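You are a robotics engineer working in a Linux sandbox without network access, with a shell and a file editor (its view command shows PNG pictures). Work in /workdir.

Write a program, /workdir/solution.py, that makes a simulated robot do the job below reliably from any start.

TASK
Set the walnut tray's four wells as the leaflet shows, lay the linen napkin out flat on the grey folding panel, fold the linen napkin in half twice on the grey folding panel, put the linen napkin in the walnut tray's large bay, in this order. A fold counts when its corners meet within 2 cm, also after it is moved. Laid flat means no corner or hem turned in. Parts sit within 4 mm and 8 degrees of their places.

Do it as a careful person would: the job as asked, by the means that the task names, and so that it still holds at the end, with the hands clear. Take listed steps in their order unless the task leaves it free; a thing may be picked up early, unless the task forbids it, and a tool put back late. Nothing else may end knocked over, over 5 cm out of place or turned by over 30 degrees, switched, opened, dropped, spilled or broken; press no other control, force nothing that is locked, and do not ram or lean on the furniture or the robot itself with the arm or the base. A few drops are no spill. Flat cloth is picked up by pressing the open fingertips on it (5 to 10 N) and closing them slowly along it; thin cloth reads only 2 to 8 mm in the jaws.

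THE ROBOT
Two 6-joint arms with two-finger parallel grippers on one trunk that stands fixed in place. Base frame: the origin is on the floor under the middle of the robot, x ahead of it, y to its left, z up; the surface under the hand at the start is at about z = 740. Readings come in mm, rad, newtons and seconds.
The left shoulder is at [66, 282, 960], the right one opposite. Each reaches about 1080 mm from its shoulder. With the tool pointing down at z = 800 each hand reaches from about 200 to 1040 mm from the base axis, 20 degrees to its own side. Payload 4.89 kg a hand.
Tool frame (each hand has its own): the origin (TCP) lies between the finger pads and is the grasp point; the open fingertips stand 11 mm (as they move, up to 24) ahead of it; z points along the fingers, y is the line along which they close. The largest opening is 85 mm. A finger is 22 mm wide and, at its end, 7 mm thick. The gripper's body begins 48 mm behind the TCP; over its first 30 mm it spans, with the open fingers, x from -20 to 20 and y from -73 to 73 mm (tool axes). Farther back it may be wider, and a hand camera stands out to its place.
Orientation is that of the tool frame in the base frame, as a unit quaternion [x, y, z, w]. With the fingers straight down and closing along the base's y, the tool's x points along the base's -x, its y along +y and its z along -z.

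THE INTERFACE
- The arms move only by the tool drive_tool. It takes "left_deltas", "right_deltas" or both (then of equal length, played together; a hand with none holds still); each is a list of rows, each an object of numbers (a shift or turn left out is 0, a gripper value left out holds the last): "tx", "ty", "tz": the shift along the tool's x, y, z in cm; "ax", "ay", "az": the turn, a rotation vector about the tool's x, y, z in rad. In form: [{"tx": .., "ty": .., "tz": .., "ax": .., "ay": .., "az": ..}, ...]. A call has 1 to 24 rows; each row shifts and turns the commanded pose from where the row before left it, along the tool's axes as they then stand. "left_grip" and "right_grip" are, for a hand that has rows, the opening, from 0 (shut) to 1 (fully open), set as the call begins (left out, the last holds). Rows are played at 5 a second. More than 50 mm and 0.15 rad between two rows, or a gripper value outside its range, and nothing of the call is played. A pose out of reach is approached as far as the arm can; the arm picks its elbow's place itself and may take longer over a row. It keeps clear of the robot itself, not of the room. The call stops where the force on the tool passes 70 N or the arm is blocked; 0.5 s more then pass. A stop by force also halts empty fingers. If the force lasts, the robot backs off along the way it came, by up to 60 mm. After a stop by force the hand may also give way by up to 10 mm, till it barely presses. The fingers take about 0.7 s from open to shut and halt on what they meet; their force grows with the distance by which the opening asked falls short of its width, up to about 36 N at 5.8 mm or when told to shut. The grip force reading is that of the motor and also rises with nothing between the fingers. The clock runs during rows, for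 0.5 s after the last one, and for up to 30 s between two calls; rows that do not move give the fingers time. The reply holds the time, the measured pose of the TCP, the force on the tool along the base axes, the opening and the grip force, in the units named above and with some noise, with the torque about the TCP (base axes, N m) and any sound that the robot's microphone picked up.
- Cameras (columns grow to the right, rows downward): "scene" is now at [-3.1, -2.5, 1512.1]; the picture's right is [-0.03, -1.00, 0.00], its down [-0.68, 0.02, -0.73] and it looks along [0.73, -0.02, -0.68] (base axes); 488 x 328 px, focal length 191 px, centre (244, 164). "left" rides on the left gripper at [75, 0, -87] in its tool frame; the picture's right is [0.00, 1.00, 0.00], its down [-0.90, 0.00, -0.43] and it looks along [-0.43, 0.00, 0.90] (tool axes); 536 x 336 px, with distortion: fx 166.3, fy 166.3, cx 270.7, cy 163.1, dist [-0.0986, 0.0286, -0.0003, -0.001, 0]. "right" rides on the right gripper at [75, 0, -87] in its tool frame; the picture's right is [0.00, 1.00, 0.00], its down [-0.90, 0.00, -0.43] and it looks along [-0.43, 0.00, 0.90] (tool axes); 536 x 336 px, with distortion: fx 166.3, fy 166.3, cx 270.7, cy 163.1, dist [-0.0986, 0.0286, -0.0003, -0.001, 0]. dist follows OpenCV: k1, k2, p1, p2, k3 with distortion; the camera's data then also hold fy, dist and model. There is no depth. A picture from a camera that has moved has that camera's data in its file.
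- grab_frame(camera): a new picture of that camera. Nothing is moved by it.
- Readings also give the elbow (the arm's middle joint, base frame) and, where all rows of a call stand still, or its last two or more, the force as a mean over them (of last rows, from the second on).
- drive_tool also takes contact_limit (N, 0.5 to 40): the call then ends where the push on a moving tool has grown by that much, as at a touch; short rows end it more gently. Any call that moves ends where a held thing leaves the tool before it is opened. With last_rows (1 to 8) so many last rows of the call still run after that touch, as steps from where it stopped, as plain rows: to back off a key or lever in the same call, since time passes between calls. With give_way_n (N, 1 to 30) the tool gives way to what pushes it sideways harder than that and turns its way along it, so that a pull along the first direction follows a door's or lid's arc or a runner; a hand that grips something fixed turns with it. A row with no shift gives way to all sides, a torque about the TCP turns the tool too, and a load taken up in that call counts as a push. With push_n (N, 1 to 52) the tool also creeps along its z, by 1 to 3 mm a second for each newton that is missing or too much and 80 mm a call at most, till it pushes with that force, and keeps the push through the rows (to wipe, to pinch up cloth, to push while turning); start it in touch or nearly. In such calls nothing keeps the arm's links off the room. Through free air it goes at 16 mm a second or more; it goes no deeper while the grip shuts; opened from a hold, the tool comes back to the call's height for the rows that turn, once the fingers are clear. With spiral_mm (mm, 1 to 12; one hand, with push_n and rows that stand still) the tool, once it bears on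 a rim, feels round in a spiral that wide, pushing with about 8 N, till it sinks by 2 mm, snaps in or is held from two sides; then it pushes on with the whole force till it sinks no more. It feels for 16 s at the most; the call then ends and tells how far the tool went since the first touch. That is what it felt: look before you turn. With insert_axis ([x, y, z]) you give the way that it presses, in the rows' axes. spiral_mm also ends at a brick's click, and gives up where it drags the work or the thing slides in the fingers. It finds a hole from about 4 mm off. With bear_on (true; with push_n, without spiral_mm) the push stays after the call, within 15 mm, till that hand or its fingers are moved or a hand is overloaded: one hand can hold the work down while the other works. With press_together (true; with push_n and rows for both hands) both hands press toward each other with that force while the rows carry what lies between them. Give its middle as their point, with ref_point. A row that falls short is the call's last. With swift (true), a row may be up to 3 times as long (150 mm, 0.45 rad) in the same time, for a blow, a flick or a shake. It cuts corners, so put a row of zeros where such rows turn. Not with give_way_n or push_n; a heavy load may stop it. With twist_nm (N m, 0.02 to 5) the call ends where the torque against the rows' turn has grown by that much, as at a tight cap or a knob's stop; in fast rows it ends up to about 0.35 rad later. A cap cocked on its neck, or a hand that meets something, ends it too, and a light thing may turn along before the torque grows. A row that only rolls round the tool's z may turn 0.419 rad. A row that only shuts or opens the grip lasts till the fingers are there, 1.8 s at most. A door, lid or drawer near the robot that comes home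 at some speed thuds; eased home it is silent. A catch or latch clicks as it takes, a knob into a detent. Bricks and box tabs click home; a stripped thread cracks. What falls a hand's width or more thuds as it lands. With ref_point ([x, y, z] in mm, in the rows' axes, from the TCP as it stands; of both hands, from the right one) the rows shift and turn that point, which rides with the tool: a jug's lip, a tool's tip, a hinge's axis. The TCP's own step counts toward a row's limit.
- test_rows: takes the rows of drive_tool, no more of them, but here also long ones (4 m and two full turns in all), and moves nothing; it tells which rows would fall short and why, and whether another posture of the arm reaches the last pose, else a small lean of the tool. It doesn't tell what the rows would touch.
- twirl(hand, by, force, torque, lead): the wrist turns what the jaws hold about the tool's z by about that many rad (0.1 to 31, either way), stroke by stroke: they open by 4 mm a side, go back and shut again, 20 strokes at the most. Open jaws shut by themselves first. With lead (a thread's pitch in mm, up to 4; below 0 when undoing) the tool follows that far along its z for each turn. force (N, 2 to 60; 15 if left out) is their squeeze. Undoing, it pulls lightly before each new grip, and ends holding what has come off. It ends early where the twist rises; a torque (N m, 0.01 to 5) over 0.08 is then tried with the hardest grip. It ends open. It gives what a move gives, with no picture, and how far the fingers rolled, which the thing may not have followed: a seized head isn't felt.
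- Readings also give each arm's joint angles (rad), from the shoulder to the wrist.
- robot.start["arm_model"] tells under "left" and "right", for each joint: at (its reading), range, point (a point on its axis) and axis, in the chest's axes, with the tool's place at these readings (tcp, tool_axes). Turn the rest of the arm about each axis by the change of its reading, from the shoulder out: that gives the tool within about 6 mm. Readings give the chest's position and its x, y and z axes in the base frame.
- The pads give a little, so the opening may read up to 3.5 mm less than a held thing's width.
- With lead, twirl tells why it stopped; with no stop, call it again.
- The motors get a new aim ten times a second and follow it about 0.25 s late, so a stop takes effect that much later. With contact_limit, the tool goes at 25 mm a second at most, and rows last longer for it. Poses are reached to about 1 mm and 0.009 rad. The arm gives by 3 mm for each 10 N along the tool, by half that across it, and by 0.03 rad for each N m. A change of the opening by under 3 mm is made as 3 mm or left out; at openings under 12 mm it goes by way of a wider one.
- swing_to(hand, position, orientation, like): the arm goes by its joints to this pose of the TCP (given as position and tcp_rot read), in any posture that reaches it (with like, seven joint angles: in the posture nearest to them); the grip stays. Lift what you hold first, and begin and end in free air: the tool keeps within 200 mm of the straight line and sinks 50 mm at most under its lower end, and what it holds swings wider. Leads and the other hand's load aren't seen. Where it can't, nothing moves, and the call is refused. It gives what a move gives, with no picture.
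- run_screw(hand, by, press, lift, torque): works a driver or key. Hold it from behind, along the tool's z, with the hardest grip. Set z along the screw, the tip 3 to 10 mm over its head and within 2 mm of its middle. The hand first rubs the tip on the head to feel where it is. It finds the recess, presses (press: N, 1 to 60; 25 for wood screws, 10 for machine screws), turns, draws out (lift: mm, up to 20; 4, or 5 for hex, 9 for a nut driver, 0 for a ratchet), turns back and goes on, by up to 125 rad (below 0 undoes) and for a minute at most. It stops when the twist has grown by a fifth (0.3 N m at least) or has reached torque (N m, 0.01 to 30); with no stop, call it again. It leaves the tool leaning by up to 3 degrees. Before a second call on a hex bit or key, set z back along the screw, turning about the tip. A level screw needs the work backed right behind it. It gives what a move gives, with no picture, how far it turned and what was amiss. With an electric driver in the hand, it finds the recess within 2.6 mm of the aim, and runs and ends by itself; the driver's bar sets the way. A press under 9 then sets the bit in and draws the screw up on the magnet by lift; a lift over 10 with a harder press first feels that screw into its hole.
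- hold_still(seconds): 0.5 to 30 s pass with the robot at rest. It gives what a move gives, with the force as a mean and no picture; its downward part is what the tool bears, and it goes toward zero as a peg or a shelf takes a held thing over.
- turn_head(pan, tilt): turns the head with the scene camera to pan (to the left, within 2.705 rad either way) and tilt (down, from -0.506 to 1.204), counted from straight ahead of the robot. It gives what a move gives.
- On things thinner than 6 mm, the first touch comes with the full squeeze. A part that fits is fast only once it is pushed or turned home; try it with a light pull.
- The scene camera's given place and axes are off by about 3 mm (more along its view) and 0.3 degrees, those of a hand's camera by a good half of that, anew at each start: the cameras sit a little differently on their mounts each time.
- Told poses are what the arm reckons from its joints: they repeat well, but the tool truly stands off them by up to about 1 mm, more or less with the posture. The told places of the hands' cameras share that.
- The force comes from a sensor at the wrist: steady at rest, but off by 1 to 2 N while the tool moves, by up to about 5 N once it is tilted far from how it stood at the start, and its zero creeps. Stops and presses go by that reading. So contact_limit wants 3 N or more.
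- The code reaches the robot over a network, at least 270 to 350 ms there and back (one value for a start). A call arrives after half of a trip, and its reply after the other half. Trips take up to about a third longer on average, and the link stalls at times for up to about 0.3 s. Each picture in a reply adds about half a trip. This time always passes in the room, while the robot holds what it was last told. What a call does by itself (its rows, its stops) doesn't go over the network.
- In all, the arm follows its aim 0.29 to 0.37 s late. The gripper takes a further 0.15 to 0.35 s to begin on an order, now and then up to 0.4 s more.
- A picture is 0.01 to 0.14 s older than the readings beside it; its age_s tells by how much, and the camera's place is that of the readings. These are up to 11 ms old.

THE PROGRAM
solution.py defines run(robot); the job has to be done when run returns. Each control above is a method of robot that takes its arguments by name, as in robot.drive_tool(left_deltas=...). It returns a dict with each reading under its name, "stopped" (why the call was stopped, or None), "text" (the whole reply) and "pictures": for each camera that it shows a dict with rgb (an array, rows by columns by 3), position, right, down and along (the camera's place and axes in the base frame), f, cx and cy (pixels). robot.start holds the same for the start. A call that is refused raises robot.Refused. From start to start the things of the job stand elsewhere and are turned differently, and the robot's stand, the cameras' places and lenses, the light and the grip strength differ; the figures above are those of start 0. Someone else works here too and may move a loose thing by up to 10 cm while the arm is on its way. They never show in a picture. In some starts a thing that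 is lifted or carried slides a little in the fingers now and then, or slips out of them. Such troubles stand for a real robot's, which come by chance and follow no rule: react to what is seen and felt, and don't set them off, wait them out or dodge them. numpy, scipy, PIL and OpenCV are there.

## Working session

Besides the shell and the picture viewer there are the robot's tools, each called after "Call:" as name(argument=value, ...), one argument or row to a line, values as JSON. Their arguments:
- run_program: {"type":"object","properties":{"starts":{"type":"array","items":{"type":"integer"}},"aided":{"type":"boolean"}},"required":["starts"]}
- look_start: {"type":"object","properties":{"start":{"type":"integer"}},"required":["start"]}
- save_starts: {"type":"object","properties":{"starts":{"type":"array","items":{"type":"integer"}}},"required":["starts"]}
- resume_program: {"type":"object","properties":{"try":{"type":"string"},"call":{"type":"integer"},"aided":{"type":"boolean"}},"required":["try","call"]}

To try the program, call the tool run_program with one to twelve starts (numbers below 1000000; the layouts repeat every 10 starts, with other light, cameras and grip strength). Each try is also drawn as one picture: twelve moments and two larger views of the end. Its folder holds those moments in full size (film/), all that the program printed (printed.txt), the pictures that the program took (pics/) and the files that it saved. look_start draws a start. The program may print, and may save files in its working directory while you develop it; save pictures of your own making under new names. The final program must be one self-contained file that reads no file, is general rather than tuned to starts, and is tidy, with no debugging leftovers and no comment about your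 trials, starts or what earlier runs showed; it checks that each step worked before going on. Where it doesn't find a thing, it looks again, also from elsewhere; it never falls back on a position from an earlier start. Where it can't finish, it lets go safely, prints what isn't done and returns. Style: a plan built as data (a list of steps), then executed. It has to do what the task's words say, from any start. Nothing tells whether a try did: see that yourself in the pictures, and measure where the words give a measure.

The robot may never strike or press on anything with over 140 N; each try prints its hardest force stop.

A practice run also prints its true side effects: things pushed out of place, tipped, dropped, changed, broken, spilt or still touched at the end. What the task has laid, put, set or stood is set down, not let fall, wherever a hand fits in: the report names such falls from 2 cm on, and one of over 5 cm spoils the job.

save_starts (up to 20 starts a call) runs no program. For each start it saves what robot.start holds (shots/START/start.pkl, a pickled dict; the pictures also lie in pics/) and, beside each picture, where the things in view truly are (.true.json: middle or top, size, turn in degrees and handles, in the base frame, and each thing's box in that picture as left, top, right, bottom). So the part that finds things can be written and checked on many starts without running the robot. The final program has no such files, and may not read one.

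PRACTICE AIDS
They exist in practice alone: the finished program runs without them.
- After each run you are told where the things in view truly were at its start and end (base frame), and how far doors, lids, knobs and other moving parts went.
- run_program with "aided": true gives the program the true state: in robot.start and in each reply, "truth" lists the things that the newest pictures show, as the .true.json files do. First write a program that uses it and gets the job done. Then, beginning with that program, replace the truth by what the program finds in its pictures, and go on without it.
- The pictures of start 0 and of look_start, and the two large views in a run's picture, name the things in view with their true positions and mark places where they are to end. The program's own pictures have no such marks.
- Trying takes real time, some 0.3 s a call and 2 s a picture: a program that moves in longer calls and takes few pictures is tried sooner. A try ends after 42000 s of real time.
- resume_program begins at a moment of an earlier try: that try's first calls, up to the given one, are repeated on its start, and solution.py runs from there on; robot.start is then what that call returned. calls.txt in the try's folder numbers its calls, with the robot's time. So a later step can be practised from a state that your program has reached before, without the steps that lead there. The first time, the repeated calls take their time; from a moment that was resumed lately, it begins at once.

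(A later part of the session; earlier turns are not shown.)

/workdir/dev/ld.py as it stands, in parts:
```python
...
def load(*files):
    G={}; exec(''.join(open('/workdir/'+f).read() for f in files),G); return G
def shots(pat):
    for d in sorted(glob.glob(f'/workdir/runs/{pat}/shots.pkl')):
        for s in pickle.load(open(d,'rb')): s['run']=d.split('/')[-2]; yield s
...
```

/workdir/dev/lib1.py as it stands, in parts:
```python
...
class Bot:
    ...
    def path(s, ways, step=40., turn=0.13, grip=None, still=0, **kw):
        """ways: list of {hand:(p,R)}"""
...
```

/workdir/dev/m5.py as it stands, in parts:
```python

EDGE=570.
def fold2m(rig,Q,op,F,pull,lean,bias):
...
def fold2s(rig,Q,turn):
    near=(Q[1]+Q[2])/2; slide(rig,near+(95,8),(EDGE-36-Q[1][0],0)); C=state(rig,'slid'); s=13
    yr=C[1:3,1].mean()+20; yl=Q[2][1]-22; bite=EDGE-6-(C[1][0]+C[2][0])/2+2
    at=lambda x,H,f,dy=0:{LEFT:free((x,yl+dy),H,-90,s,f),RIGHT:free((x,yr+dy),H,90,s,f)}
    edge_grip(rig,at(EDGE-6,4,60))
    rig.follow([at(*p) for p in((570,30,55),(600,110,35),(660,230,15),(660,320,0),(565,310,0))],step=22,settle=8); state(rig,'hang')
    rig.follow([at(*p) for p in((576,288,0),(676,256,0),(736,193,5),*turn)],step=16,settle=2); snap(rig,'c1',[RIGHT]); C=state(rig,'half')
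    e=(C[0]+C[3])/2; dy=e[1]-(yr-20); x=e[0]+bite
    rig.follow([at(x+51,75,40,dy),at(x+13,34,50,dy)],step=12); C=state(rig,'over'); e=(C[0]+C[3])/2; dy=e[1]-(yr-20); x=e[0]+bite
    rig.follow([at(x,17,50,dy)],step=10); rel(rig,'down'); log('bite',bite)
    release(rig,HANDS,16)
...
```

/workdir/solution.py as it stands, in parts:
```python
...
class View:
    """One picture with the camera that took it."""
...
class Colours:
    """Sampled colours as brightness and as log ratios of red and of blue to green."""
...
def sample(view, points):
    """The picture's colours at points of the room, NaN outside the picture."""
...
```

```bash
cd /workdir && cat src/b_see.py src/e_main.py dev/aid.py dev/wrap.py dev/build.sh dev/mock.py dev/mont.py dev/lg.sh
```

```text
# ---------------------------------------------------------------- seeing

class Colours:
    """Sampled colours as brightness and as log ratios of red and of blue to green."""

    def __init__(self, rgb):
        red, green, blue = np.moveaxis(np.maximum(np.nan_to_num(rgb), 0.0) + 4.0, -1, 0)
        self.seen = np.isfinite(rgb[..., 0])
        self.light = (red + green + blue) / 3.0
        self.red, self.blue = np.log(red / green), np.log(blue / green)
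        self.warmth = self.red - self.blue
        self.neutral = self.seen & (abs(self.red) < 0.17) & (abs(self.blue) < 0.2)
        self.table = (self.red < -0.15) & (self.blue > 0.15)
        self.wood = (self.red > 0.12) & (self.blue < 0.03) & (self.blue > -0.45)
        self.orange = (self.red > 0.12) & (self.blue < -0.3)
        self.green = (self.red < -0.07) & (self.blue < -0.28)
        self.pink = (self.red > 0.28) & (self.blue > 0.08)


def sample(view, points):
    """The picture's colours at points of the room, NaN outside the picture."""
    pixels = view.pixels(points).astype(np.float32)
    grid = pixels.reshape(-1, pixels.shape[-2], 2)
    rgb = cv2.remap(view.rgb, grid[..., 0], grid[..., 1], cv2.INTER_LINEAR,
                    borderMode=cv2.BORDER_CONSTANT, borderValue=(np.nan,) * 3)
    return rgb.reshape(*pixels.shape[:-1], 3)


class Chart(Colours):
    """A picture redrawn as seen from straight above, true to scale at the height z."""

    def __init__(self, view, low, high, z, cell):
        self.low, self.cell = np.array(low, float), cell
        self.xy = np.stack(np.meshgrid(np.arange(low[0], high[0], cell), np.arange(low[1], high[1], cell),
                                       indexing="ij"), -1)
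        super().__init__(sample(view, point(self.xy, z)))

    def ring_mean(self, values, inner, outer):
        """The mean of values over a ring round every cell."""
        half = int(outer / self.cell) + 1
        radius = np.hypot(*np.mgrid[-half:half + 1, -half:half + 1]) * self.cell
        ring = ((radius >= inner) & (radius <= outer)).astype(np.float32)
        return cv2.filter2D(values.astype(np.float32), -1, ring / ring.sum(), borderType=cv2.BORDER_CONSTANT)

    def all_round(self, values, radius, count=16):
        """The values at that distance from every cell, one layer for each direction."""
        return np.array([ndimage.shift(values, step / self.cell, order=1, mode="nearest")
                         for step in circle((0.0, 0.0), radius, count)])

    def largest(self, mask, speck):
        """The largest patch of a mask with its holes filled, ignoring whatever is narrower than speck."""
        size = max(int(speck / self.cell), 1)
        labels, count = ndimage.label(ndimage.binary_opening(mask, np.ones((size, size))))
        if not count:
            return np.zeros_like(mask)
        return ndimage.binary_fill_holes(labels == 1 + np.argmax(np.bincount(labels.ravel())[1:]))

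    def area(self, mask):
        return mask.sum() * self.cell ** 2


WORKTOP = (520.0, -860.0), (1060.0, 600.0)


def circle(centre, radii, count=48):
    angles = np.linspace(0.0, 2 * math.pi, count, endpoint=False)
    return np.asarray(centre)[:2] + np.multiply.outer(radii, np.stack([np.cos(angles), np.sin(angles)], -1))


def best_near(cost, start, steps):
    """The minimum of cost near start, for first steps of the given sizes."""
    start = np.asarray(start, float)
    simplex = np.vstack([start, start + np.diag(steps)])
    return optimize.minimize(cost, start, method="Nelder-Mead",
                             options={"initial_simplex": simplex, "xatol": 0.03, "fatol": 1e-4}).x


def tumbler_likeness(chart):
    inside, rim, outside = (chart.all_round(chart.light, radius) + 1.0 for radius in (18.0, 26.0, 33.0))
    hollow, edged = (np.clip(8.0 * (1.0 - darker / rim), -0.5, 1.0).mean(axis=0) for darker in (inside, outside))
    plain = np.clip(5.0 * chart.ring_mean(chart.neutral, 0, 27) - 3.5, 0.0, 1.0)
    return np.maximum(hollow, 0.0) ** 2 * np.clip(edged / 0.7, 0.0, 1.0) * plain


def mousse_likeness(chart):
    berry = np.minimum(chart.ring_mean(chart.red > 0.35, 0, 11) / 0.2, 1.0)
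    cream = chart.neutral & (chart.light > 0.75 * ndimage.maximum_filter(chart.light, int(50 / chart.cell)))
    rim = np.clip(chart.ring_mean(cream, 13, 19) - 0.4 * chart.ring_mean(cream, 24, 30), 0.0, 1.0)
    return 1.2 * berry * rim ** 2


def cake_likeness(chart):
    top = chart.ring_mean(chart.light, 3, 11) + 1.0
    crust = np.clip(4.0 * (top - chart.ring_mean(chart.light, 15, 19)) / top, 0.0, 1.0)
    crust *= np.clip(chart.ring_mean(chart.red > 0.15, 11, 17) / 0.85, 0.0, 1.0) ** 3
    return crust * (chart.ring_mean(chart.orange, 0, 11) - 2.0 * chart.ring_mean(chart.orange, 24, 32))


def macaron_likeness(colour):
    def likeness(chart):
        shell = getattr(chart, colour)
        return chart.ring_mean(shell, 0, 21) - 0.5 * chart.ring_mean(shell, 24, 30)
    return likeness


# grips: ever narrower openings, tried till it is held with the force hold; tips: the fingertips' height over its foot;
# face and rings: the height and the radii of what shows its middle from above
Dessert = namedtuple("Dessert", "name width height grips hold tips face rings likeness")
CAKE_GRIPS = tuple(np.arange(39.2, 36.5, -0.4))
MACARON_GRIPS = tuple(np.arange(43.8, 42.1, -0.2))
TUMBLER = Dessert("espresso tumbler", 56.0, 56.0, (50.0,), 10.0, 24.0, 56.0, (20.0, 30.0), tumbler_likeness)
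MOUSSE = Dessert("mousse glass", 46.0, 52.0, (40.0,), 10.0, 18.0, 41.0, (15.0, 24.0), mousse_likeness)
CAKE = Dessert("fluted cake", 40.0, 41.0, CAKE_GRIPS, 1.1, 10.0, 38.0, (4.0, 19.0), cake_likeness)
PISTACHIO = Dessert("pistachio macaron", 44.0, 23.0, MACARON_GRIPS, 1.3, 7.0, 18.0, (18.0, 24.0),
                    macaron_likeness("green"))
RASPBERRY = PISTACHIO._replace(name="raspberry macaron", likeness=macaron_likeness("pink"))
DESSERTS = TUMBLER, MOUSSE, CAKE, PISTACHIO, RASPBERRY


def spot(view, dessert, foot=TABLE + 2.5, near=None, within=150.0):
    """Where a dessert stands upright in the picture, or None."""
    box = WORKTOP if near is None else (near[:2] - within - 40.0, near[:2] + within + 40.0)
    chart = Chart(view, *box, foot + dessert.face, 2.0 if near is None else 1.5)
    likeness = dessert.likeness(chart) * (chart.ring_mean(chart.seen, 0, 24) > 0.9)
    if near is not None:
        away = np.linalg.norm(chart.xy - near[:2], axis=-1)
        likeness = np.where((likeness > 0.5) & (away < within), likeness + 0.002 * (within - away), 0.0)
    best = np.unravel_index(np.argmax(likeness), likeness.shape)
    return chart.xy[best] if likeness[best] > 0.5 else None


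def middle(view, dessert, guess, foot):
    """The point near guess round which the dessert, seen from above, looks alike on all sides."""
    radii = np.arange(*dessert.rings, 0.7)

    def unevenness(xy):
        rgb = np.nan_to_num(sample(view, point(circle(xy, radii), foot + dessert.face)))
        return np.abs(rgb - np.median(rgb, axis=1, keepdims=True)).mean()
    start = min((guess + np.array(step) for step in itertools.product((-2.0, 0.0, 2.0), repeat=2)), key=unevenness)
    return best_near(unevenness, start, (1.0, 1.0))


def slate_share(view, xy, dessert, panel):
    """How much of the ground round a dessert, seen from above, is the slate."""
    above = view.origin[2] - TABLE
    ring = circle(xy, dessert.width / 2 * above / (above - dessert.height) + 5.0)
    ground = Colours(sample(view, point(ring, TABLE + 2.5)))
    return np.mean(~ground.table & (ring[:, 1] > panel[1][1] + 4.0) & (ring[:, 0] > panel[0][0] - 30.0))


class Tray(namedtuple("Tray", "x y turn")):
    """The tray's place. In its own axes the wells run along +u, left to right, and the bay lies toward +v."""

    HALF = np.array([128.0, 154.0])
    BAY_FROM, BAY_MIDDLE = -80.0, (0.0, 38.0)
    FLOOR, BOARD, RIM = TABLE + 7.0, TABLE + 11.0, TABLE + 17.0
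    WELLS = np.array([[-93.5, -117.5], [-29.0, -117.5], [32.5, -117.5], [93.5, -117.5]])
    WELL_RADII = 21.7, 22.7, 22.9, 24.2

    def place(self, uv):
        u = toward(self.turn)
        return np.array(self[:2]) + np.asarray(uv, float) @ np.array([u, across(u)])

    def local(self, xy):
        u = toward(self.turn)
        return (np.asarray(xy, float)[..., :2] - self[:2]) @ np.array([u, across(u)]).T

    def corners(self):
        return self.place(self.HALF * np.array([[-1, -1], [1, -1], [1, 1], [-1, 1]]))

    def outline_fit(self, view, width=1.5):
        """How well the tray's outline parts wood from ground in the picture."""
        share = np.linspace(-0.95, 0.95, 50)
        normals = np.repeat([[1.0, 0.0], [-1.0, 0.0], [0.0, 1.0], [0.0, -1.0]], len(share), axis=0)
        edge = (normals + np.tile(share, 4)[:, None] * abs(normals[:, ::-1])) * self.HALF
        wall_shows = np.sum((self.local(view.origin) - edge) * normals, -1) > 0.0
        z = np.where(wall_shows, TABLE, np.where(edge[:, 1] > self.BAY_FROM, self.RIM, self.BOARD))
        inner, outer = (Colours(sample(view, point(self.place(edge + side * normals), z))) for side in (-width, width))
        step = np.clip(inner.warmth, -0.1, 0.4) - np.clip(outer.warmth, -0.1, 0.4)
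        usable = inner.seen & outer.seen & ~(inner.neutral & outer.neutral & (inner.light + outer.light < 150.0))
        return np.sum(step * usable) / max(usable.sum(), 60)

    def wells_fit(self, view, wells=range(4), width=0.8):
        """How well the rims of these wells show in the picture."""
        total = 0.0
        for well in wells:
            radii = self.WELL_RADII[well] + np.array([-width, width])
            rim = Colours(sample(view, point(circle(self.place(self.WELLS[well]), radii), self.BOARD)))
            step = np.clip(np.log(rim.light[1] / rim.light[0]), -0.08, 0.15)
            total += np.mean(step * rim.seen.all(axis=0) * (rim.warmth.min(axis=0) > 0.15))
        return total / 4.0

    def fitted(self, view, wells=()):
        """This place adjusted to the picture, by the outline and the given empty wells."""
        tray = self
        for width in (8.0, 3.0):
            tray = Tray(*best_near(lambda p: -Tray(*p).outline_fit(view, width), tray, (width, width, width / 3)))
        return Tray(*best_near(lambda p: -Tray(*p).outline_fit(view) - 2.0 * Tray(*p).wells_fit(view, wells),
                               tray, (1.0, 1.0, 0.4)))


def find_tray(view, like=None):
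    """The tray's place in a picture that shows it whole, or None. With like, the turn nearest to that one."""
    chart = Chart(view, *WORKTOP, Tray.BOARD, 3.0)
    wood = chart.largest(chart.wood, 18.0)
    if not 0.6 < chart.area(wood) / (4 * Tray.HALF.prod()) < 1.3:
        return None
    centre, _, turn = cv2.minAreaRect(chart.xy[wood].astype(np.float32))
    trays = [Tray(*centre, wrapped(turn + quarter)) for quarter in (0, 90, 180, 270)]
    if like is not None:
        return min(trays, key=lambda tray: abs(wrapped(tray.turn - like.turn))).fitted(view)
    return max((tray.fitted(view) for tray in trays),
               key=lambda tray: tray.outline_fit(view, 3.0) + 4.0 * tray.wells_fit(view, width=2.0))


PANEL_SIZE = 420.0


def find_panel(views):
    """The near right and far left corners of the grey panel, or None."""
    votes = 0.0
    for view in views:
        chart = Chart(view, WORKTOP[0], (1160.0, WORKTOP[1][1]), TABLE, 2.0)
        grey = chart.largest(chart.neutral & (chart.light > 1.15 * np.median(chart.light[chart.table]))
                             & (chart.xy[..., 0] > chart.xy[chart.largest(chart.table, 10.0)][:, 0].min() + 20.0), 40.0)
        votes = votes + grey - chart.table.astype(np.float32)
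    size = int(PANEL_SIZE / chart.cell)
    score = cv2.matchTemplate(votes.astype(np.float32), np.ones((size, size), np.float32), cv2.TM_CCORR)
    best = np.unravel_index(np.argmax(score), score.shape)
    return (chart.xy[best], chart.xy[best] + PANEL_SIZE) if score[best] > 0.4 * size * size else None


def mount_error(shots, tray):
    """How far the hand's camera sits off its told place (tool axes), from (picture, pose) shots of the empty tray."""
    def misfit(p):
        views = [View(picture, pose.axes @ p[3:]) for picture, pose in shots]
        return -sum(Tray(*p[:3]).outline_fit(view) + 2.0 * Tray(*p[:3]).wells_fit(view) for view in views)
    singles = [tray.fitted(View(picture), range(4)) for picture, _ in shots]
    wells = np.concatenate([single.place(Tray.WELLS.mean(axis=0)) for single in singles])
    terms = np.vstack([np.hstack([np.eye(2), -pose.axes[:2, :2]]) for _, pose in shots])
    solved = np.linalg.lstsq(terms, wells, rcond=None)[0]
    turned = Tray(0.0, 0.0, singles[0].turn)
    found = [*(solved[:2] - turned.place(Tray.WELLS.mean(axis=0))), turned.turn, *solved[2:], 0.0]
    for _ in range(2):
        found = best_near(misfit, found, (0.7, 0.7, 0.3, 0.7, 0.7, 1.0))
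    return found[3:]


# ---------------------------------------------------------------- the plan

# The wells count from the left for someone who has them in front of the bay, as on the leaflet.
PLAN = [
    ("look over the table", survey, ()),
    ("make room on the panel", make_room, ()),
    ("espresso tumbler into the first well", serve, (TUMBLER, 0)),
    ("mousse glass into the second well", serve, (MOUSSE, 1)),
    ("fluted cake into the third well", serve, (CAKE, 2)),
    ("pistachio macaron into the fourth well", serve, (PISTACHIO, 3)),
    ("raspberry macaron onto the pistachio one", serve, (RASPBERRY, 3, PISTACHIO)),
    #NAPKIN#
]


def let_go_safely(rig):
    """Lower whatever the hands still hold, open them and take them clear."""
    holding = [hand for hand in HANDS if 0.5 < rig.opening(hand) < 60.0]
    if holding:
        rig.follow([{hand: at_height(rig.pose(hand), TABLE + 35.0) for hand in holding}], contact_limit=4.0)
        for hand in holding:
            rig.stay([hand], 2, grip=rig.opening(hand) + 15.0)
    rig.rest(*HANDS)


def run(robot):
    rig = Rig(robot)
    table = Table(rig)
    for number, (_, action, arguments) in enumerate(PLAN):
        try:
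            action(table, *arguments)
        except (Trouble, robot.Refused) as trouble:
            print(f"Stopped: {trouble}. Not done:", "; ".join(step[0] for step in PLAN[number:]))
            try:
                let_go_safely(rig)
            except (Trouble, robot.Refused) as further:
                print(f"The hands may not be clear: {further}")
            return
    rig.rest(*HANDS)
    print("All steps are done.")


# ---------------------------------------------------------------- dev helpers
import pickle,sys,traceback
SHOTS=[]; TRUTH={}; LOG=[]
def _take(T):
    T=T.get('things') if isinstance(T,dict) else T
    for t in T or []: TRUTH[t['name']]=t
def _picture(self,camera):
    r=self.robot.grab_frame(camera=camera); _take(r.get('truth'))
    f=sys._getframe(1); names=[]
    while f and len(names)<4: names.append(f.f_code.co_name); f=f.f_back
    tag=[n for n in names if n not in('view','look_down','<genexpr>','<listcomp>','<dictcomp>','w')][0]
    SHOTS.append(dict(tag=tag,t=self.readings['clock'],cam=camera,pic=r['pictures'][camera],truth=dict(TRUTH),pose=tuple(self.pose(camera)) if camera!='scene' else None,err=self.mount_error.get(camera)))
    log(f'   pic#{len(SHOTS)-1}',camera,tag)
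    return r['pictures'][camera]
Rig.picture=_picture
def fmt(x):
    if isinstance(x,Dessert): return x.name[:4]
    if isinstance(x,(float,np.floating)): return f'{x:.1f}'
    if isinstance(x,(tuple,list,np.ndarray)): return '('+' '.join(fmt(y) for y in x)+')' if len(x)<9 else '..'
    if isinstance(x,dict): return '{'+' '.join(f'{k}:{fmt(v)}' for k,v in x.items())+'}'
    return str(x) if isinstance(x,(str,int,bool,np.bool_,np.integer,type(None))) else ''
RIG=[]
def log(*a): LOG.append((f"{RIG[0].readings['clock']:.0f} " if RIG else '')+' '.join(fmt(x) for x in a))
_init=Rig.__init__
def _i(self,robot): _init(self,robot); RIG[:]=[self]; _take(robot.start.get('truth'))
Rig.__init__=_i
_play=Rig._play
def _p(self,rows,grip,how):
    s=_play(self,rows,grip,how)
    if s and not('contact_limit' in how and 'left the tool' not in s and 'block' not in s): log('   STOP',s[:90])
    return s
Rig._play=_p
def traced(*names):
    G=globals()
    for n in names:
        def mk(f,n):
            def w(*a,**k):
                r=f(*a,**k); rd=RIG[0].readings
                log(n,*[x for x in a if isinstance(x,(str,Dessert))],'->',r,*([(rd['left_opening'],rd['left_gripper_force'],rd['right_opening'],rd['right_gripper_force'])] if n in('pick_up','pinch') else []))
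                return r
            return w
        if n in G: G[n]=mk(G[n],n)
def dump():
    pickle.dump(SHOTS,open('shots.pkl','wb')); open('log.txt','w').write('\n'.join(LOG)+'\n')
def layout():
    return {92:0,-48:1,147:2,-165:3,103:4,164:5,-95:6,-41:7,109:8,113:9}[int(round(TRUTH['walnut tray']['yaw']))]
def top(v,x0,x1,y0,y1,z=740,res=1.):
    X,Y=np.meshgrid(np.arange(x1,x0,-res),np.arange(y1,y0,-res),indexing='ij')
    uv=v.pixels(np.stack([X,Y,X*0+z],-1)).astype(np.float32)
    return cv2.remap(v.rgb,uv[...,0],uv[...,1],cv2.INTER_CUBIC).clip(0,255).astype(np.uint8)

traced('sight','pick_up','set_down','offset_from_well','tray_aside','best_rim_hold','mount_error','find_tray','pinch')
_ts=Table.tray_stands
def _t(self,view):
    r=_ts(self,view); t=self.tray.fitted(view); log('tray_stands',r,round(gap(t,self.tray),1),f'{t.outline_fit(view,3.):.2f}'); return r
Table.tray_stands=_t
_carry=carry
def carry(table,held,*a,**k):
    r=_carry(table,held,*a,**k); log('carry',r is not None,table.rig.opening(held.hand),table.rig.squeeze(held.hand)); return r
_run=run
def run(robot):
    try: _run(robot)
    except Exception: print(traceback.format_exc()[-500:])
    finally: dump()
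#!/bin/bash
# dev build: sources + logging wrappers (+ optional experiment file that redefines things)
cd /workdir; { cat src/a_core.py src/b_see.py src/c_serve.py; [ -f src/d_napkin.py ] && cat src/d_napkin.py; cat src/e_main.py dev/aid.py "$@" dev/wrap.py; } > solution.py; python3 -c "import solution"
"""kinematic mock: python3 dev/mock.py [layouts]; catches python errors, reach problems"""
import sys,pickle,json,glob,os,copy,numpy as np,runpy
from scipy.spatial.transform import Rotation as Rot
class Refused(Exception): pass
class Mock:
    Refused=Refused
    def __init__(s,n,G):
        s.G=G; s.start=pickle.load(open(f'/workdir/shots/{n}/start.pkl','rb'))
        s.T=json.load(open(glob.glob(f'/workdir/shots/{n}/pics/*scene*.true.json')[0]))['things']; s.start['truth']=s.T
        s.st={k:v for k,v in s.start.items() if k not in('pictures',)}; s.t=0; s.n=0; s.warn=set()
    def drive_tool(s,**a):
        json.dumps(a); s.n+=1; L=set()
        for h in('left','right'):
            if h+'_deltas' not in a: continue
            rows=a[h+'_deltas']; assert 1<=len(rows)<=24; L.add(len(rows))
            p=np.array(s.st[h+'_position']); R=Rot.from_quat(s.st[h+'_tcp_rot']).as_matrix()
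            for r in rows:
                d=np.array([r.get(k,0) for k in('tx','ty','tz')])*10; w=np.array([r.get(k,0) for k in('ax','ay','az')])
                assert np.linalg.norm(d)<=50.01 and np.linalg.norm(w)<=.1501,(d,w)
                p=p+R@d; R=R@Rot.from_rotvec(w).as_matrix()
                sp=s.G['posture'](h,s.G['Pose'](p,R))
                if (sp[0]>811 or abs(sp[1])>173) and s.n not in s.warn: s.warn.add(s.n); print('  !!reach call',s.n,h,np.round(p),np.round(sp))
            s.st[h+'_position']=list(p); s.st[h+'_tcp_rot']=list(Rot.from_matrix(R).as_quat())
            hd=s.__dict__.setdefault('held',{})
            if h in hd and a.get(h+'_grip',0)*85>hd[h]['size'][0]+4: hd.pop(h)
            if h in hd: hd[h]['centre'][:2]=[float(x) for x in p[:2]]; hd[h]['tilt']=0
            elif h+'_grip' in a and p[2]<830:
                for t in s.T:
                    if 'size' in t and 'centre' in t and t['size'][0]<60 and np.hypot(*(p[:2]-t['centre'][:2]))<10 and a[h+'_grip']*85<t['size'][0]: hd[h]=t
            if h+'_grip' in a: assert 0<=a[h+'_grip']<=1; s.st[h+'_opening']=max(a[h+'_grip']*85,2)
        assert len(L)==1; s.t+=L.pop()*.2+.85; s.st['clock']=s.t
        return dict(s.st)
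    def grab_frame(s,camera):
        s.t+=.5; return dict(pictures={camera:s.start['pictures'][camera]},truth=copy.deepcopy(s.T),stopped=None)
    def __getattr__(s,k): return lambda **a: dict(s.st)
if __name__=='__main__':
    D='/workdir/tmp/m_start'+os.environ.get('V','0'); os.makedirs(D,exist_ok=True); G=runpy.run_path('/workdir/solution.py'); os.chdir(D)
    import io,contextlib
    for n in [int(x) for x in sys.argv[1:]] or range(10):
        m=Mock(n,G); f=io.StringIO()
        with contextlib.redirect_stdout(f): G['run'](m)
        print(n,'calls',m.n,'t',round(m.t),*[l for l in f.getvalue().split('\n') if 'Error' in l or 'line' in l or ('!!' in l and 'V' not in os.environ)][:4])
import sys,cv2,numpy as np,os
def mont(files,out='tmp/a.png',cols=3,sc=1.2,crop=None,rot=False):
    ims=[]
    for f in files:
        im=cv2.imread(f) if isinstance(f,str) else f
        if crop: im=im[crop[1]:crop[3],crop[0]:crop[2]]
        if rot: im=im[::-1,::-1]
        im=cv2.resize(im,None,fx=sc,fy=sc,interpolation=cv2.INTER_CUBIC if sc>=1 else cv2.INTER_AREA)
        if isinstance(f,str): cv2.putText(im,os.path.basename(f)[:-4],(5,18),0,.6,(0,255,0),2)
        ims.append(im)
    H=max(i.shape[0] for i in ims);W=max(i.shape[1] for i in ims)
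    ims=[cv2.copyMakeBorder(i,0,H-i.shape[0],0,W-i.shape[1],0) for i in ims]
    while len(ims)%cols: ims.append(ims[0]*0)
    cv2.imwrite(out,np.vstack([np.hstack(ims[i:i+cols]) for i in range(0,len(ims),cols)]))
if __name__=='__main__':
    import argparse
    a=argparse.ArgumentParser();a.add_argument('files',nargs='+');a.add_argument('-o',default='tmp/a.png');a.add_argument('-c',type=int,default=3);a.add_argument('-s',type=float,default=1.2);a.add_argument('--crop',type=int,nargs=4);a.add_argument('--rot',action='store_true')
    a=a.parse_args();mont(a.files,a.o,a.c,a.s,a.crop,a.rot)
#!/bin/bash
# lg.sh run pattern starts...
r=$1; p=$2; shift 2
for s in "$@"; do echo == $s; grep -v 'pic#\|pinch ->\|quad\| start \|UNREACH' /workdir/runs/${r}_start$s/log.txt | sed 's/ moved.*//' | grep -E "$p" | cut -c1-130; done
```

```bash
cd /workdir && cat src/c_serve.py
```

```text
# ---------------------------------------------------------------- the table as last seen

NAPKIN = 300.0
TRAY_MAY_SHIFT, TRAY_MAY_TURN = 44.0, 25.0
SURVEY_SPOTS = {LEFT: [(705.0, 200.0), (700.0, 400.0), (700.0, 0.0), (850.0, 300.0)],
                RIGHT: [(750.0, -440.0), (700.0, -150.0), (700.0, -650.0), (850.0, -350.0)]}


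def other(hand):
    return LEFT if hand == RIGHT else RIGHT


class Table:
    """What is known of the things on the table."""

    def __init__(self, rig):
        self.rig = rig
        self.panel = self.tray = self.tray_at_first = None
        self.places = {}
        self.served = []
        self.cloth = np.zeros((0, 2))

    def overviews(self, *hands):
        """Views from high above, one place after the other."""
        for spots in zip(*(SURVEY_SPOTS[hand] for hand in hands)):
            for hand, xy in zip(hands, spots):
                self.make_way(hand, xy)
                yield self.rig.look_down(hand, np.array(xy), 1135.0)

    def make_way(self, hand, xy):
        if gap(self.rig.pose(other(hand)).at, xy) < 450.0:
            self.rig.rest(other(hand))

    def note(self, view):
        """Take down the loose desserts and the napkin that an overview shows."""
        for dessert in DESSERTS:
            xy = None if dessert in self.served else spot(view, dessert)
            if xy is not None and gap(xy, view.origin) < 420.0:
                self.places[dessert] = xy
        chart = Chart(view, *WORKTOP, TABLE + 8.0, 4.0)
        cloth = chart.largest(chart.orange & ~chart.wood, 30.0)
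        if chart.area(cloth) > 0.2 * NAPKIN ** 2:
            self.cloth = chart.xy[::4, ::4][cloth[::4, ::4]]

    def seek(self, dessert):
        self.places.pop(dessert, None)
        for view in self.overviews(LEFT, RIGHT):
            self.note(view)
            if dessert in self.places:
                return
        raise Trouble(f"the {dessert.name} is nowhere seen standing")

    def seek_tray(self):
        for view in self.overviews(RIGHT):
            tray = find_tray(view, like=self.tray if self.served else None)
            if tray is not None and tray.outline_fit(view, 3.0) > 0.15:
                self.set_tray(tray)
                return
        raise Trouble("the tray is nowhere seen")

    def set_tray(self, tray):
        for dessert in self.served:
            self.places[dessert] = tray.place(self.tray.local(self.places[dessert]))
        self.tray = tray

    def free_wells(self, *beside):
        taken = [self.places[dessert] for dessert in (*self.served, *beside)]
        return [well for well, xy in enumerate(self.tray.place(Tray.WELLS)) if all(gap(xy, t) > 45.0 for t in taken)]

    def look_at_wells(self, yaw=0.0):
        view = self.rig.look_down(RIGHT, self.tray.place(Tray.WELLS.mean(axis=0)), 935.0, yaw)
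        self.set_tray(self.tray.fitted(view, self.free_wells()))

    def tray_stands(self, view):
        """Whether a view from close by shows the tray where it was."""
        tray = self.tray.fitted(view)
        moved = max(gap(a, b) for a, b in zip(tray.place(Tray.WELLS), self.tray.place(Tray.WELLS)))
        return tray.outline_fit(view, 3.0) > 0.15 and moved < 6.0

    def obstacles(self, beside=None):
        """Rows of x, y, radius and top for what stands on the table."""
        rows = [(*xy, 12.0, TABLE + 25.0) for xy in self.cloth]
        for dessert, xy in self.places.items():
            if dessert is not beside:
                stacked = dessert in self.served and dessert is RASPBERRY
                rows.append((*xy, dessert.width / 2 + 1.0, Tray.FLOOR + dessert.height * (2 if stacked else 1)))
        return np.array(rows).reshape(-1, 4)

    def napkin_room(self):
        """The near right and far left corners of where the napkin is to lie."""
        near, left = self.panel[0][0] + 12.0, self.panel[1][1] - 8.0
        return np.array([near, left - NAPKIN]), np.array([near + NAPKIN, left])


def survey(table):
    """Find the panel, the tray and the desserts, and how the right hand's camera sits on its mount."""
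    rig, views = table.rig, []
    rig.travel({hand: vantage(hand, np.array(SURVEY_SPOTS[hand][0]), 1135.0, 0.0) for hand in HANDS})
    for view in table.overviews(LEFT, RIGHT):
        views.append(view)
        table.note(view)
        table.panel = find_panel(views)
        if len(views) > 1 and table.panel is not None and len(table.places) == len(DESSERTS):
            break
    if table.panel is None:
        raise Trouble("the panel is nowhere seen")
    table.seek_tray()
    shots = []
    for yaw in (85.0, -85.0):
        rig.travel({RIGHT: vantage(RIGHT, table.tray.place(Tray.WELLS.mean(axis=0)), 935.0, yaw)}, clear=845.0)
        shots.append((rig.picture(RIGHT), rig.pose(RIGHT)))
    error = mount_error(shots, table.tray)
    if np.linalg.norm(error) < 10.0:
        rig.mount_error[RIGHT] = error
    table.set_tray(table.tray.fitted(View(shots[-1][0], shots[-1][1].axes @ rig.mount_error[RIGHT]), range(4)))
    table.tray_at_first = table.tray


# ---------------------------------------------------------------- room for the napkin

def intrusion(table, tray):
    """How far the tray reaches into the napkin's room and a margin round it."""
    return tray.corners()[:, 1].max() - (table.napkin_room()[0][1] - 22.0)


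def tray_aside(table):
    """The least shift and turn of the tray, within what is allowed, that clears the napkin's room best."""
    first = table.tray_at_first
    options = {Tray(first.x, first.y - shift, first.turn + turn): shift + 3.0 * abs(turn)
               for shift in np.linspace(0.0, TRAY_MAY_SHIFT, 12)
               for turn in np.linspace(-TRAY_MAY_TURN, TRAY_MAY_TURN, 21)}
    return min(options, key=lambda tray: 50.0 * max(intrusion(table, tray), 0.0) + options[tray])


def rim_hold(tray, uv, yaw, lean):
    axes = tool_axes(tray.turn + yaw, lean)
    tips = point(tray.place(uv), Tray.FLOOR + 2.0 + 11.0 * abs(axes[2, 0]))
    return Pose(tips - finger_length(10.0) * axes[:, 2], axes)


def best_rim_hold(tray, goal):
    """Where on the rim the tray can be led to its goal with the least twist on the fingers."""
    shift, turn = np.array(goal[:2]) - tray[:2], math.radians(goal.turn - tray.turn)
    holds = [((side * 123.0, v), yaw) for side in (-1, 1) for v in range(-50, 126, 25) for yaw in (90, -90)]
    holds += [((u, 149.0), yaw) for u in range(-100, 101, 25) for yaw in (0, 180)]
    options = []
    for (uv, yaw), lean in itertools.product(holds, range(-24, 25, 8)):
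        poses = [rim_hold(t, uv, yaw, lean) for t in (tray, goal)]
        if all(reaches(RIGHT, raised(pose, z)) and pose.at[0] < FARTHEST for pose in poses for z in (0.0, 60.0)):
            arm = (tray.place(uv) + goal.place(uv) - tray[:2] - goal[:2]) / 2
            twist = abs(turn * (Tray.HALF ** 2).sum() / 3 - across(arm) @ shift)
            options.append((twist + 30.0 * abs(lean), uv, yaw, lean))
    if not options:
        raise Trouble("the tray's rim is out of reach")
    return min(options)[1:]


def make_room(table):
    """Slide the tray a little aside where it lies on the part of the panel that the napkin needs."""
    rig, goal = table.rig, tray_aside(table)
    for _ in range(3):
        tray = table.tray
        allowed = (gap(tray, table.tray_at_first) < TRAY_MAY_SHIFT + 3.0
                   and abs(wrapped(tray.turn - table.tray_at_first.turn)) < TRAY_MAY_TURN + 2.5)
        if allowed and intrusion(table, tray) < max(intrusion(table, goal), 0.0) + 6.0:
            return
        goal = goal._replace(turn=tray.turn + wrapped(goal.turn - tray.turn))
        hold = best_rim_hold(tray, goal)
        start = rim_hold(tray, *hold)
        rig.travel({RIGHT: raised(start, 20.0)}, clear=845.0, grip=30.0)
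        if table.tray_stands(rig.view(RIGHT)) and not rig.move(RIGHT, start, step=8.0, contact_limit=8.0):
            rig.stay([RIGHT], 4, grip=0.0)
            stages = [Tray(*(np.array(tray) + share * (np.array(goal) - tray))) for share in np.linspace(0.1, 1, 10)]
            if rig.opening(RIGHT) > 5.0:
                rig.move(RIGHT, *(rim_hold(stage, *hold) for stage in stages), contact_limit=30.0)
            rig.stay([RIGHT], 2, grip=30.0)
        table.seek_tray()
        table.look_at_wells()


# ---------------------------------------------------------------- the desserts

LIGHTEST_HOLD = 0.35
Sighting = namedtuple("Sighting", "xy foot askew")
Held = namedtuple("Held", "hand dessert height yaw lean")


def hold_pose(dessert, xy, foot, yaw, lean):
    """The pose in which the hand holds a dessert that stands at xy with its foot at that height."""
    axes = tool_axes(yaw, lean)
    lowest = finger_length(dessert.width) * -axes[2, 2] + 11.0 * abs(axes[2, 0])
    return Pose(point(xy, foot + dessert.tips + lowest), axes)


def can_hold(hand, pose):
    return reaches(hand, pose) and reaches(hand, raised(pose, 75.0))


def clearance(xy, yaw, reach, obstacles):
    """The room between each obstacle and fingers that stand out by reach to both sides of xy."""
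    side, apart = across(toward(yaw)), obstacles[:, :2] - xy
    beside = apart - np.clip(apart @ side, -reach, reach)[:, None] * side
    return np.linalg.norm(beside, axis=1) - obstacles[:, 2] - 13.0


def roomiest_yaw(table, hand, dessert, xy, lean, liked):
    """The yaw near the liked one in which the open fingers have room round the dessert, or None."""
    obstacles = table.obstacles(beside=dessert)
    scores = {yaw: np.min(clearance(xy, yaw, dessert.width / 2 + 22.0, obstacles), initial=20.0)
              - 0.04 * abs(wrapped(yaw - liked))
              for yaw in liked + np.arange(-180.0, 180.0, 10.0)
              if can_hold(hand, hold_pose(dessert, xy, TABLE, yaw, lean))}
    return max(scores, key=scores.get, default=None)


def well_approach(tray, dessert, well):
    """The yaw and lean for setting a dessert into a well, the fingers as near crosswise to the row as can be."""
    options = [(2.0 * abs(lean) + abs(skew) + 0.02 * abs(wrapped(yaw)), wrapped(yaw), lean)
               for way, skew, lean in itertools.product((0, 180), range(-45, 46, 15), range(-28, 29, 4))
               for yaw in [tray.turn + way + skew]
               if can_hold(RIGHT, hold_pose(dessert, tray.place(Tray.WELLS[well]), Tray.FLOOR, yaw, lean))]
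    if not options:
        raise Trouble("the well is out of reach")
    return min(options)[1:]


def sight(table, hand, dessert, yaw):
    """Look at a dessert from straight above. None if it is gone from there or the hand is too short."""
    for _ in range(3):
        table.make_way(hand, table.places[dessert])
        view = table.rig.look_down(hand, table.places[dessert], 935.0, yaw)
        xy = spot(view, dessert, near=table.places[dessert])
        if xy is None:
            table.seek(dessert)
            return None
        table.places[dessert] = xy
        if gap(xy, view.origin) < 18.0:
            if np.all(abs(table.tray.local(xy)) < Tray.HALF + dessert.width / 2):
                foot, askew = Tray.FLOOR + 2.0, True
                if PISTACHIO in table.served and gap(xy, table.places[PISTACHIO]) < 25.0:
                    foot = Tray.FLOOR + PISTACHIO.height
            else:
                share = slate_share(view, xy, dessert, table.panel)
                foot, askew = TABLE + 5.0 * min(share / 0.6, 1.0), 0.1 < share < 0.4
            table.places[dessert] = middle(view, dessert, xy, foot)
            return Sighting(table.places[dessert], foot, askew)
    return None


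def pick_up(table, hand, dessert, seen, yaw, lean):
    """Close the fingers gently round the dessert. None if it was not where it had been seen."""
    rig, pose = table.rig, hold_pose(dessert, seen.xy, seen.foot, yaw, lean)
    over = raised(pose, dessert.height - dessert.tips + 10.0)
    rig.travel({hand: over}, clear=848.0, grip=dessert.width + 20.0)
    xy = spot(rig.view(hand), dessert, seen.foot, near=seen.xy)
    if xy is not None and gap(xy, seen.xy) > 15.0:
        table.places[dessert] = xy
        return None
    if not rig.move(hand, pose, step=8.0, contact_limit=6.0):
        for grip in dessert.grips:
            for opening in (dessert.grips[0] + 4.0, grip, None):
                rig.stay([hand], 1, grip=opening)
            if rig.squeeze(hand) >= dessert.hold:
                break
        if rig.squeeze(hand) > LIGHTEST_HOLD:
            return Held(hand, dessert, rig.pose(hand).at[2] - seen.foot, yaw, lean)
    rig.stay([hand], 2, grip=dessert.width + 20.0)
    rig.move(hand, over, step=20.0)
    return None


def carry(table, held, goal, yaw, floor=TABLE):
    """Carry a dessert low over the table to goal, turning it to yaw and rising only over what is in the way."""
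    rig, dessert = table.rig, held.dessert
    start = rig.pose(held.hand)
    rolls = [posture(held.hand, pose)[1] for pose in (start, Pose(point(goal, start.at[2]), tool_axes(yaw, held.lean)))]
    turn = wrapped(yaw - held.yaw)
    turn -= 360.0 * round((turn - rolls[1] + rolls[0]) / 360.0)
    shares = np.linspace(0.0, 1.0, 2 + int(max(gap(start.at, goal) / 25.0, abs(turn) / 8.0)))
    places = start.at[:2] + shares[:, None] * (goal - start.at[:2])
    yaws = held.yaw + shares * turn
    obstacles, floors = table.obstacles(beside=dessert), []
    for xy, angle in zip(places, yaws):
        touched = ((clearance(xy, angle, dessert.width / 2 + 12.0, obstacles) < 4.0)
                   | (np.linalg.norm(obstacles[:, :2] - xy, axis=1) < obstacles[:, 2] + dessert.width / 2 + 7.0))
        over_tray = np.all(abs(table.tray.local(xy)) < Tray.HALF + 60.0)
        floors.append(np.max(obstacles[touched, 3], initial=max(floor, Tray.RIM if over_tray else TABLE + 5.0)))
    floors = ndimage.maximum_filter1d(floors, 3, mode="nearest")
    steps = abs(np.subtract.outer(range(len(shares)), range(len(shares))))
    heights = np.max(floors - 15.0 * steps, axis=1) + 12.0 + held.height
    stop = rig.move(held.hand, *(Pose(point(xy, z), tool_axes(angle, held.lean))
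                                 for xy, z, angle in zip(places, heights, yaws)), step=30.0)
    table.places[dessert] = rig.pose(held.hand).at[:2]
    return None if stop else held._replace(yaw=yaw)


def let_go(table, hand, dessert):
    rig = table.rig
    rig.stay([hand], 2, grip=dessert.width + 12.0)
    rig.move(hand, at_height(rig.pose(hand), max(rig.pose(hand).at[2], 848.0)), step=25.0)


def set_down(table, held, xy, foot):
    """Lower a dessert till it stands and let go. Gives by how much it came to rest too high."""
    rig, hand = table.rig, held.hand
    pose = Pose(point(xy, foot + held.height), tool_axes(held.yaw, held.lean))
    deepest = -6.0 if rig.squeeze(hand) > 10.0 else 0.3
    for height, step in ((12.0, 15.0), (7.0, 3.0), (deepest, 1.2)):
        if rig.move(hand, raised(pose, height), step=step, contact_limit=3.5):
            break
    too_high = rig.pose(hand).at[2] - pose.at[2]
    table.places[held.dessert] = np.array(xy)
    let_go(table, hand, held.dessert)
    return too_high


def free_spot(table, hand, dessert):
    """A clear place on the panel that both hands reach."""
    spots = [np.array([x, table.panel[1][1] - inset]) for x in (740.0, 680.0, 780.0) for inset in range(80, 300, 40)]
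    obstacles = table.obstacles(beside=dessert)

    def worth(xy):
        room = np.min(np.linalg.norm(obstacles[:, :2] - xy, axis=1) - obstacles[:, 2], initial=90.0)
        return min(room, np.max(abs(table.tray.local(xy)) - Tray.HALF)) - 0.05 * abs(xy[1] + 50.0)
    return max((xy for xy in spots if can_hold(hand, hold_pose(dessert, xy, TABLE, 0.0, 0.0))), key=worth)


def to_panel(table, held):
    """Stand a held dessert upright on the panel."""
    xy = free_spot(table, held.hand, held.dessert)
    table.make_way(held.hand, xy)
    fits = [yaw for yaw in (held.yaw, 0.0) if can_hold(held.hand, hold_pose(held.dessert, xy, TABLE, yaw, held.lean))]
    carried = carry(table, held, xy, fits[0] if fits else 0.0)
    if carried:
        set_down(table, carried, xy, TABLE)
    else:
        let_go(table, held.hand, held.dessert)


def to_well(table, held, well, foot, yaw):
    """Set a held dessert into a well. Gives by how much it came to rest too high, or None if it did not get there."""
    xy, side = table.tray.place(Tray.WELLS[well]), across(toward(table.tray.turn))
    ways_in = [way for way in (xy + 70.0 * side, xy - 70.0 * side)
               if can_hold(RIGHT, hold_pose(held.dessert, way, foot, yaw, held.lean))]
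    way_in = min(ways_in, key=lambda way: gap(way, table.places[held.dessert]), default=xy)
    carried = carry(table, held, way_in, yaw)
    if carried and not table.tray_stands(table.rig.view(RIGHT)):
        to_panel(table, carried)
        table.seek_tray()
        table.look_at_wells()
        return None
    carried = carried and carry(table, carried, xy, yaw, floor=foot)
    if not carried:
        let_go(table, RIGHT, held.dessert)
        return None
    return set_down(table, carried, xy, foot)


def offset_from_well(table, dessert, well, foot, yaw):
    """How far the dessert is seen to stand off the middle of its well."""
    view = table.rig.look_down(RIGHT, table.tray.place(Tray.WELLS[well]), 935.0, yaw)
    if not table.tray_stands(view):
        table.seek_tray()
        view = table.rig.look_down(RIGHT, table.tray.place(Tray.WELLS[well]), 935.0, yaw)
    xy = spot(view, dessert, foot, near=table.places[dessert])
    if xy is None:
        return math.inf
    table.places[dessert] = middle(view, dessert, xy, foot)
    table.set_tray(table.tray.fitted(view, table.free_wells(dessert)))
    return gap(table.places[dessert], table.tray.place(Tray.WELLS[well]))


def serve(table, dessert, well, on=None):
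    """Set a dessert into a well, or on the dessert in it. Where it cannot go straight, it goes by way of the panel."""
    foot = Tray.FLOOR + (on.height if on else 0.0)
    doubts = 0
    for _ in range(14):
        if dessert not in table.places:
            table.seek(dessert)
        yaw, lean = well_approach(table.tray, dessert, well)
        xy = table.places[dessert]
        direct = can_hold(RIGHT, hold_pose(dessert, xy + 25.0 * unit(xy - SHOULDER[RIGHT][:2]), TABLE, 0.0, 0.0))
        hand = RIGHT if direct or xy[1] < -150.0 else LEFT
        liked = yaw if hand == RIGHT else 0.0
        seen = sight(table, hand, dessert, liked)
        if seen is None:
            continue
        straight = hand == RIGHT and not seen.askew
        for grip_lean in ([lean] if straight else []) + [0.0, 8.0, 16.0, 24.0]:
            grip_yaw = roomiest_yaw(table, hand, dessert, seen.xy, grip_lean, liked)
            if grip_yaw is not None:
                break
        else:
            raise Trouble(f"the {dessert.name} is out of reach")
        held = pick_up(table, hand, dessert, seen, grip_yaw, grip_lean)
        if held and not (straight and grip_lean == lean):
            to_panel(table, held)
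        elif held:
            too_high = to_well(table, held, well, foot, yaw)
            if too_high is not None and offset_from_well(table, dessert, well, foot, yaw) < 2.8:
                doubts += 1
                if too_high < 2.5 or doubts > 2:
                    table.served.append(dessert)
                    return
    raise Trouble(f"the {dessert.name} does not sit in its place")
```

```bash
cd /workdir && cat > tmp/edge.py <<'E'
import pickle,glob,sys,numpy as np,cv2
sys.path.insert(0,'.')
import solution as S
ims=[]
for f in sorted(glob.glob('runs/019_start5*/shots.pkl')):
    sh=pickle.load(open(f,'rb'))
    out=[]
    for s in sh:
        if s['cam']=='scene': continue
        v=S.View(s['pic'])
        if v.origin[0]>800 or v.origin[2]>1150: continue
        xs=np.arange(520,640,.5); y=v.origin[1]
        P=np.stack(np.meshgrid(xs,y+np.arange(-60,60,3.),[740.],indexing='ij'),-1)[:,:,0]
        c=S.Colours(S.sample(v,P))
        if c.seen.mean()<.95: continue
        prof=np.median(c.blue-c.red,1)
        g=np.gradient(S.ndimage.gaussian_filter1d(prof,2))
        out.append((round(xs[np.argmax(g[:170])],1),int(v.origin[0]),int(v.origin[2])))
    print(f,out[:5])
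E
python3 tmp/edge.py; python3 - <<'E'
import json,glob
T=json.load(open(glob.glob('/workdir/shots/0/pics/*scene*.true.json')[0]))
print(T.keys()); print([t['name'] for t in T['things']])
for t in T['things']:
    if 'panel' in t['name'] or 'napkin' in t['name']: print(t)
E
```

```text
runs/019_start50/shots.pkl [(np.float64(579.0), 739, 935), (np.float64(579.5), 739, 912), (np.float64(577.0), 563, 912), (np.float64(579.0), 740, 934), (np.float64(579.5), 736, 911)]
runs/019_start51/shots.pkl [(np.float64(583.5), 757, 935), (np.float64(579.0), 756, 936), (np.float64(578.0), 596, 932), (np.float64(577.5), 575, 911), (np.float64(578.0), 626, 935)]
runs/019_start52/shots.pkl []
runs/019_start53/shots.pkl [(np.float64(583.5), 739, 935), (np.float64(583.0), 740, 935), (np.float64(603.0), 622, 934), (np.float64(604.5), 750, 935), (np.float64(604.0), 733, 935)]
runs/019_start54/shots.pkl [(np.float64(578.0), 647, 932), (np.float64(578.0), 629, 915), (np.float64(578.5), 646, 938)]
runs/019_start55/shots.pkl [(np.float64(573.5), 537, 910), (np.float64(577.0), 575, 888)]
runs/019_start56/shots.pkl [(np.float64(584.0), 728, 934), (np.float64(579.5), 726, 935), (np.float64(583.5), 663, 936), (np.float64(583.5), 732, 936), (np.float64(585.0), 686, 935)]
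runs/019_start57/shots.pkl [(np.float64(582.0), 733, 935), (np.float64(580.0), 732, 934), (np.float64(579.0), 597, 915), (np.float64(579.0), 603, 933), (np.float64(577.5), 569, 886)]
runs/019_start58/shots.pkl [(np.float64(576.0), 596, 933)]
runs/019_start59/shots.pkl [(np.float64(577.5), 582, 914), (np.float64(574.0), 544, 902)]
dict_keys(['time_s', 'things'])
['walnut tray', 'espresso tumbler', 'mousse glass', 'fluted cake', 'pistachio macaron', 'raspberry macaron', 'linen napkin', 'grey folding panel', "walnut tray's large bay", 'slate platter']
{'name': 'linen napkin', 'centre': [1008.0, 349.0, 749.0], 'corners': [[988.0, 504.0, 741.0], [872.0, 244.0, 742.0], [1042.0, 191.0, 745.0], [1114.0, 477.0, 749.0]], 'top_z': 779.0, 'own_corners': [[986.0, 214.0, 741.0], [872.0, 244.0, 742.0], [1000.0, 499.0, 777.0], [1082.0, 463.0, 741.0]], 'lies_open': 0.45, 'box': [161, 135, 210, 160]}
{'name': 'grey folding panel', 'top': [830.0, -100.0, 740.0], 'size': [420.0, 420.0], 'yaw': 0.0}
```

```bash
cd /workdir && sed -i 's/^EDGE=570\./EDGE=580./' dev/m5.py && sed -i 's/((570,30,55),(600,110,35)/((578,30,55),(605,110,35)/' dev/m5.py && dev/build.sh dev/m0.py dev/m1.py dev/m2.py dev/m3.py dev/m4.py dev/m5.py && for v in 360 370 374 380; do V=$v python3 dev/mock.py 0; done
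```

```text
0 calls 102 t 262
0 calls 99 t 262
0 calls 99 t 261
0 calls 93 t 239
```

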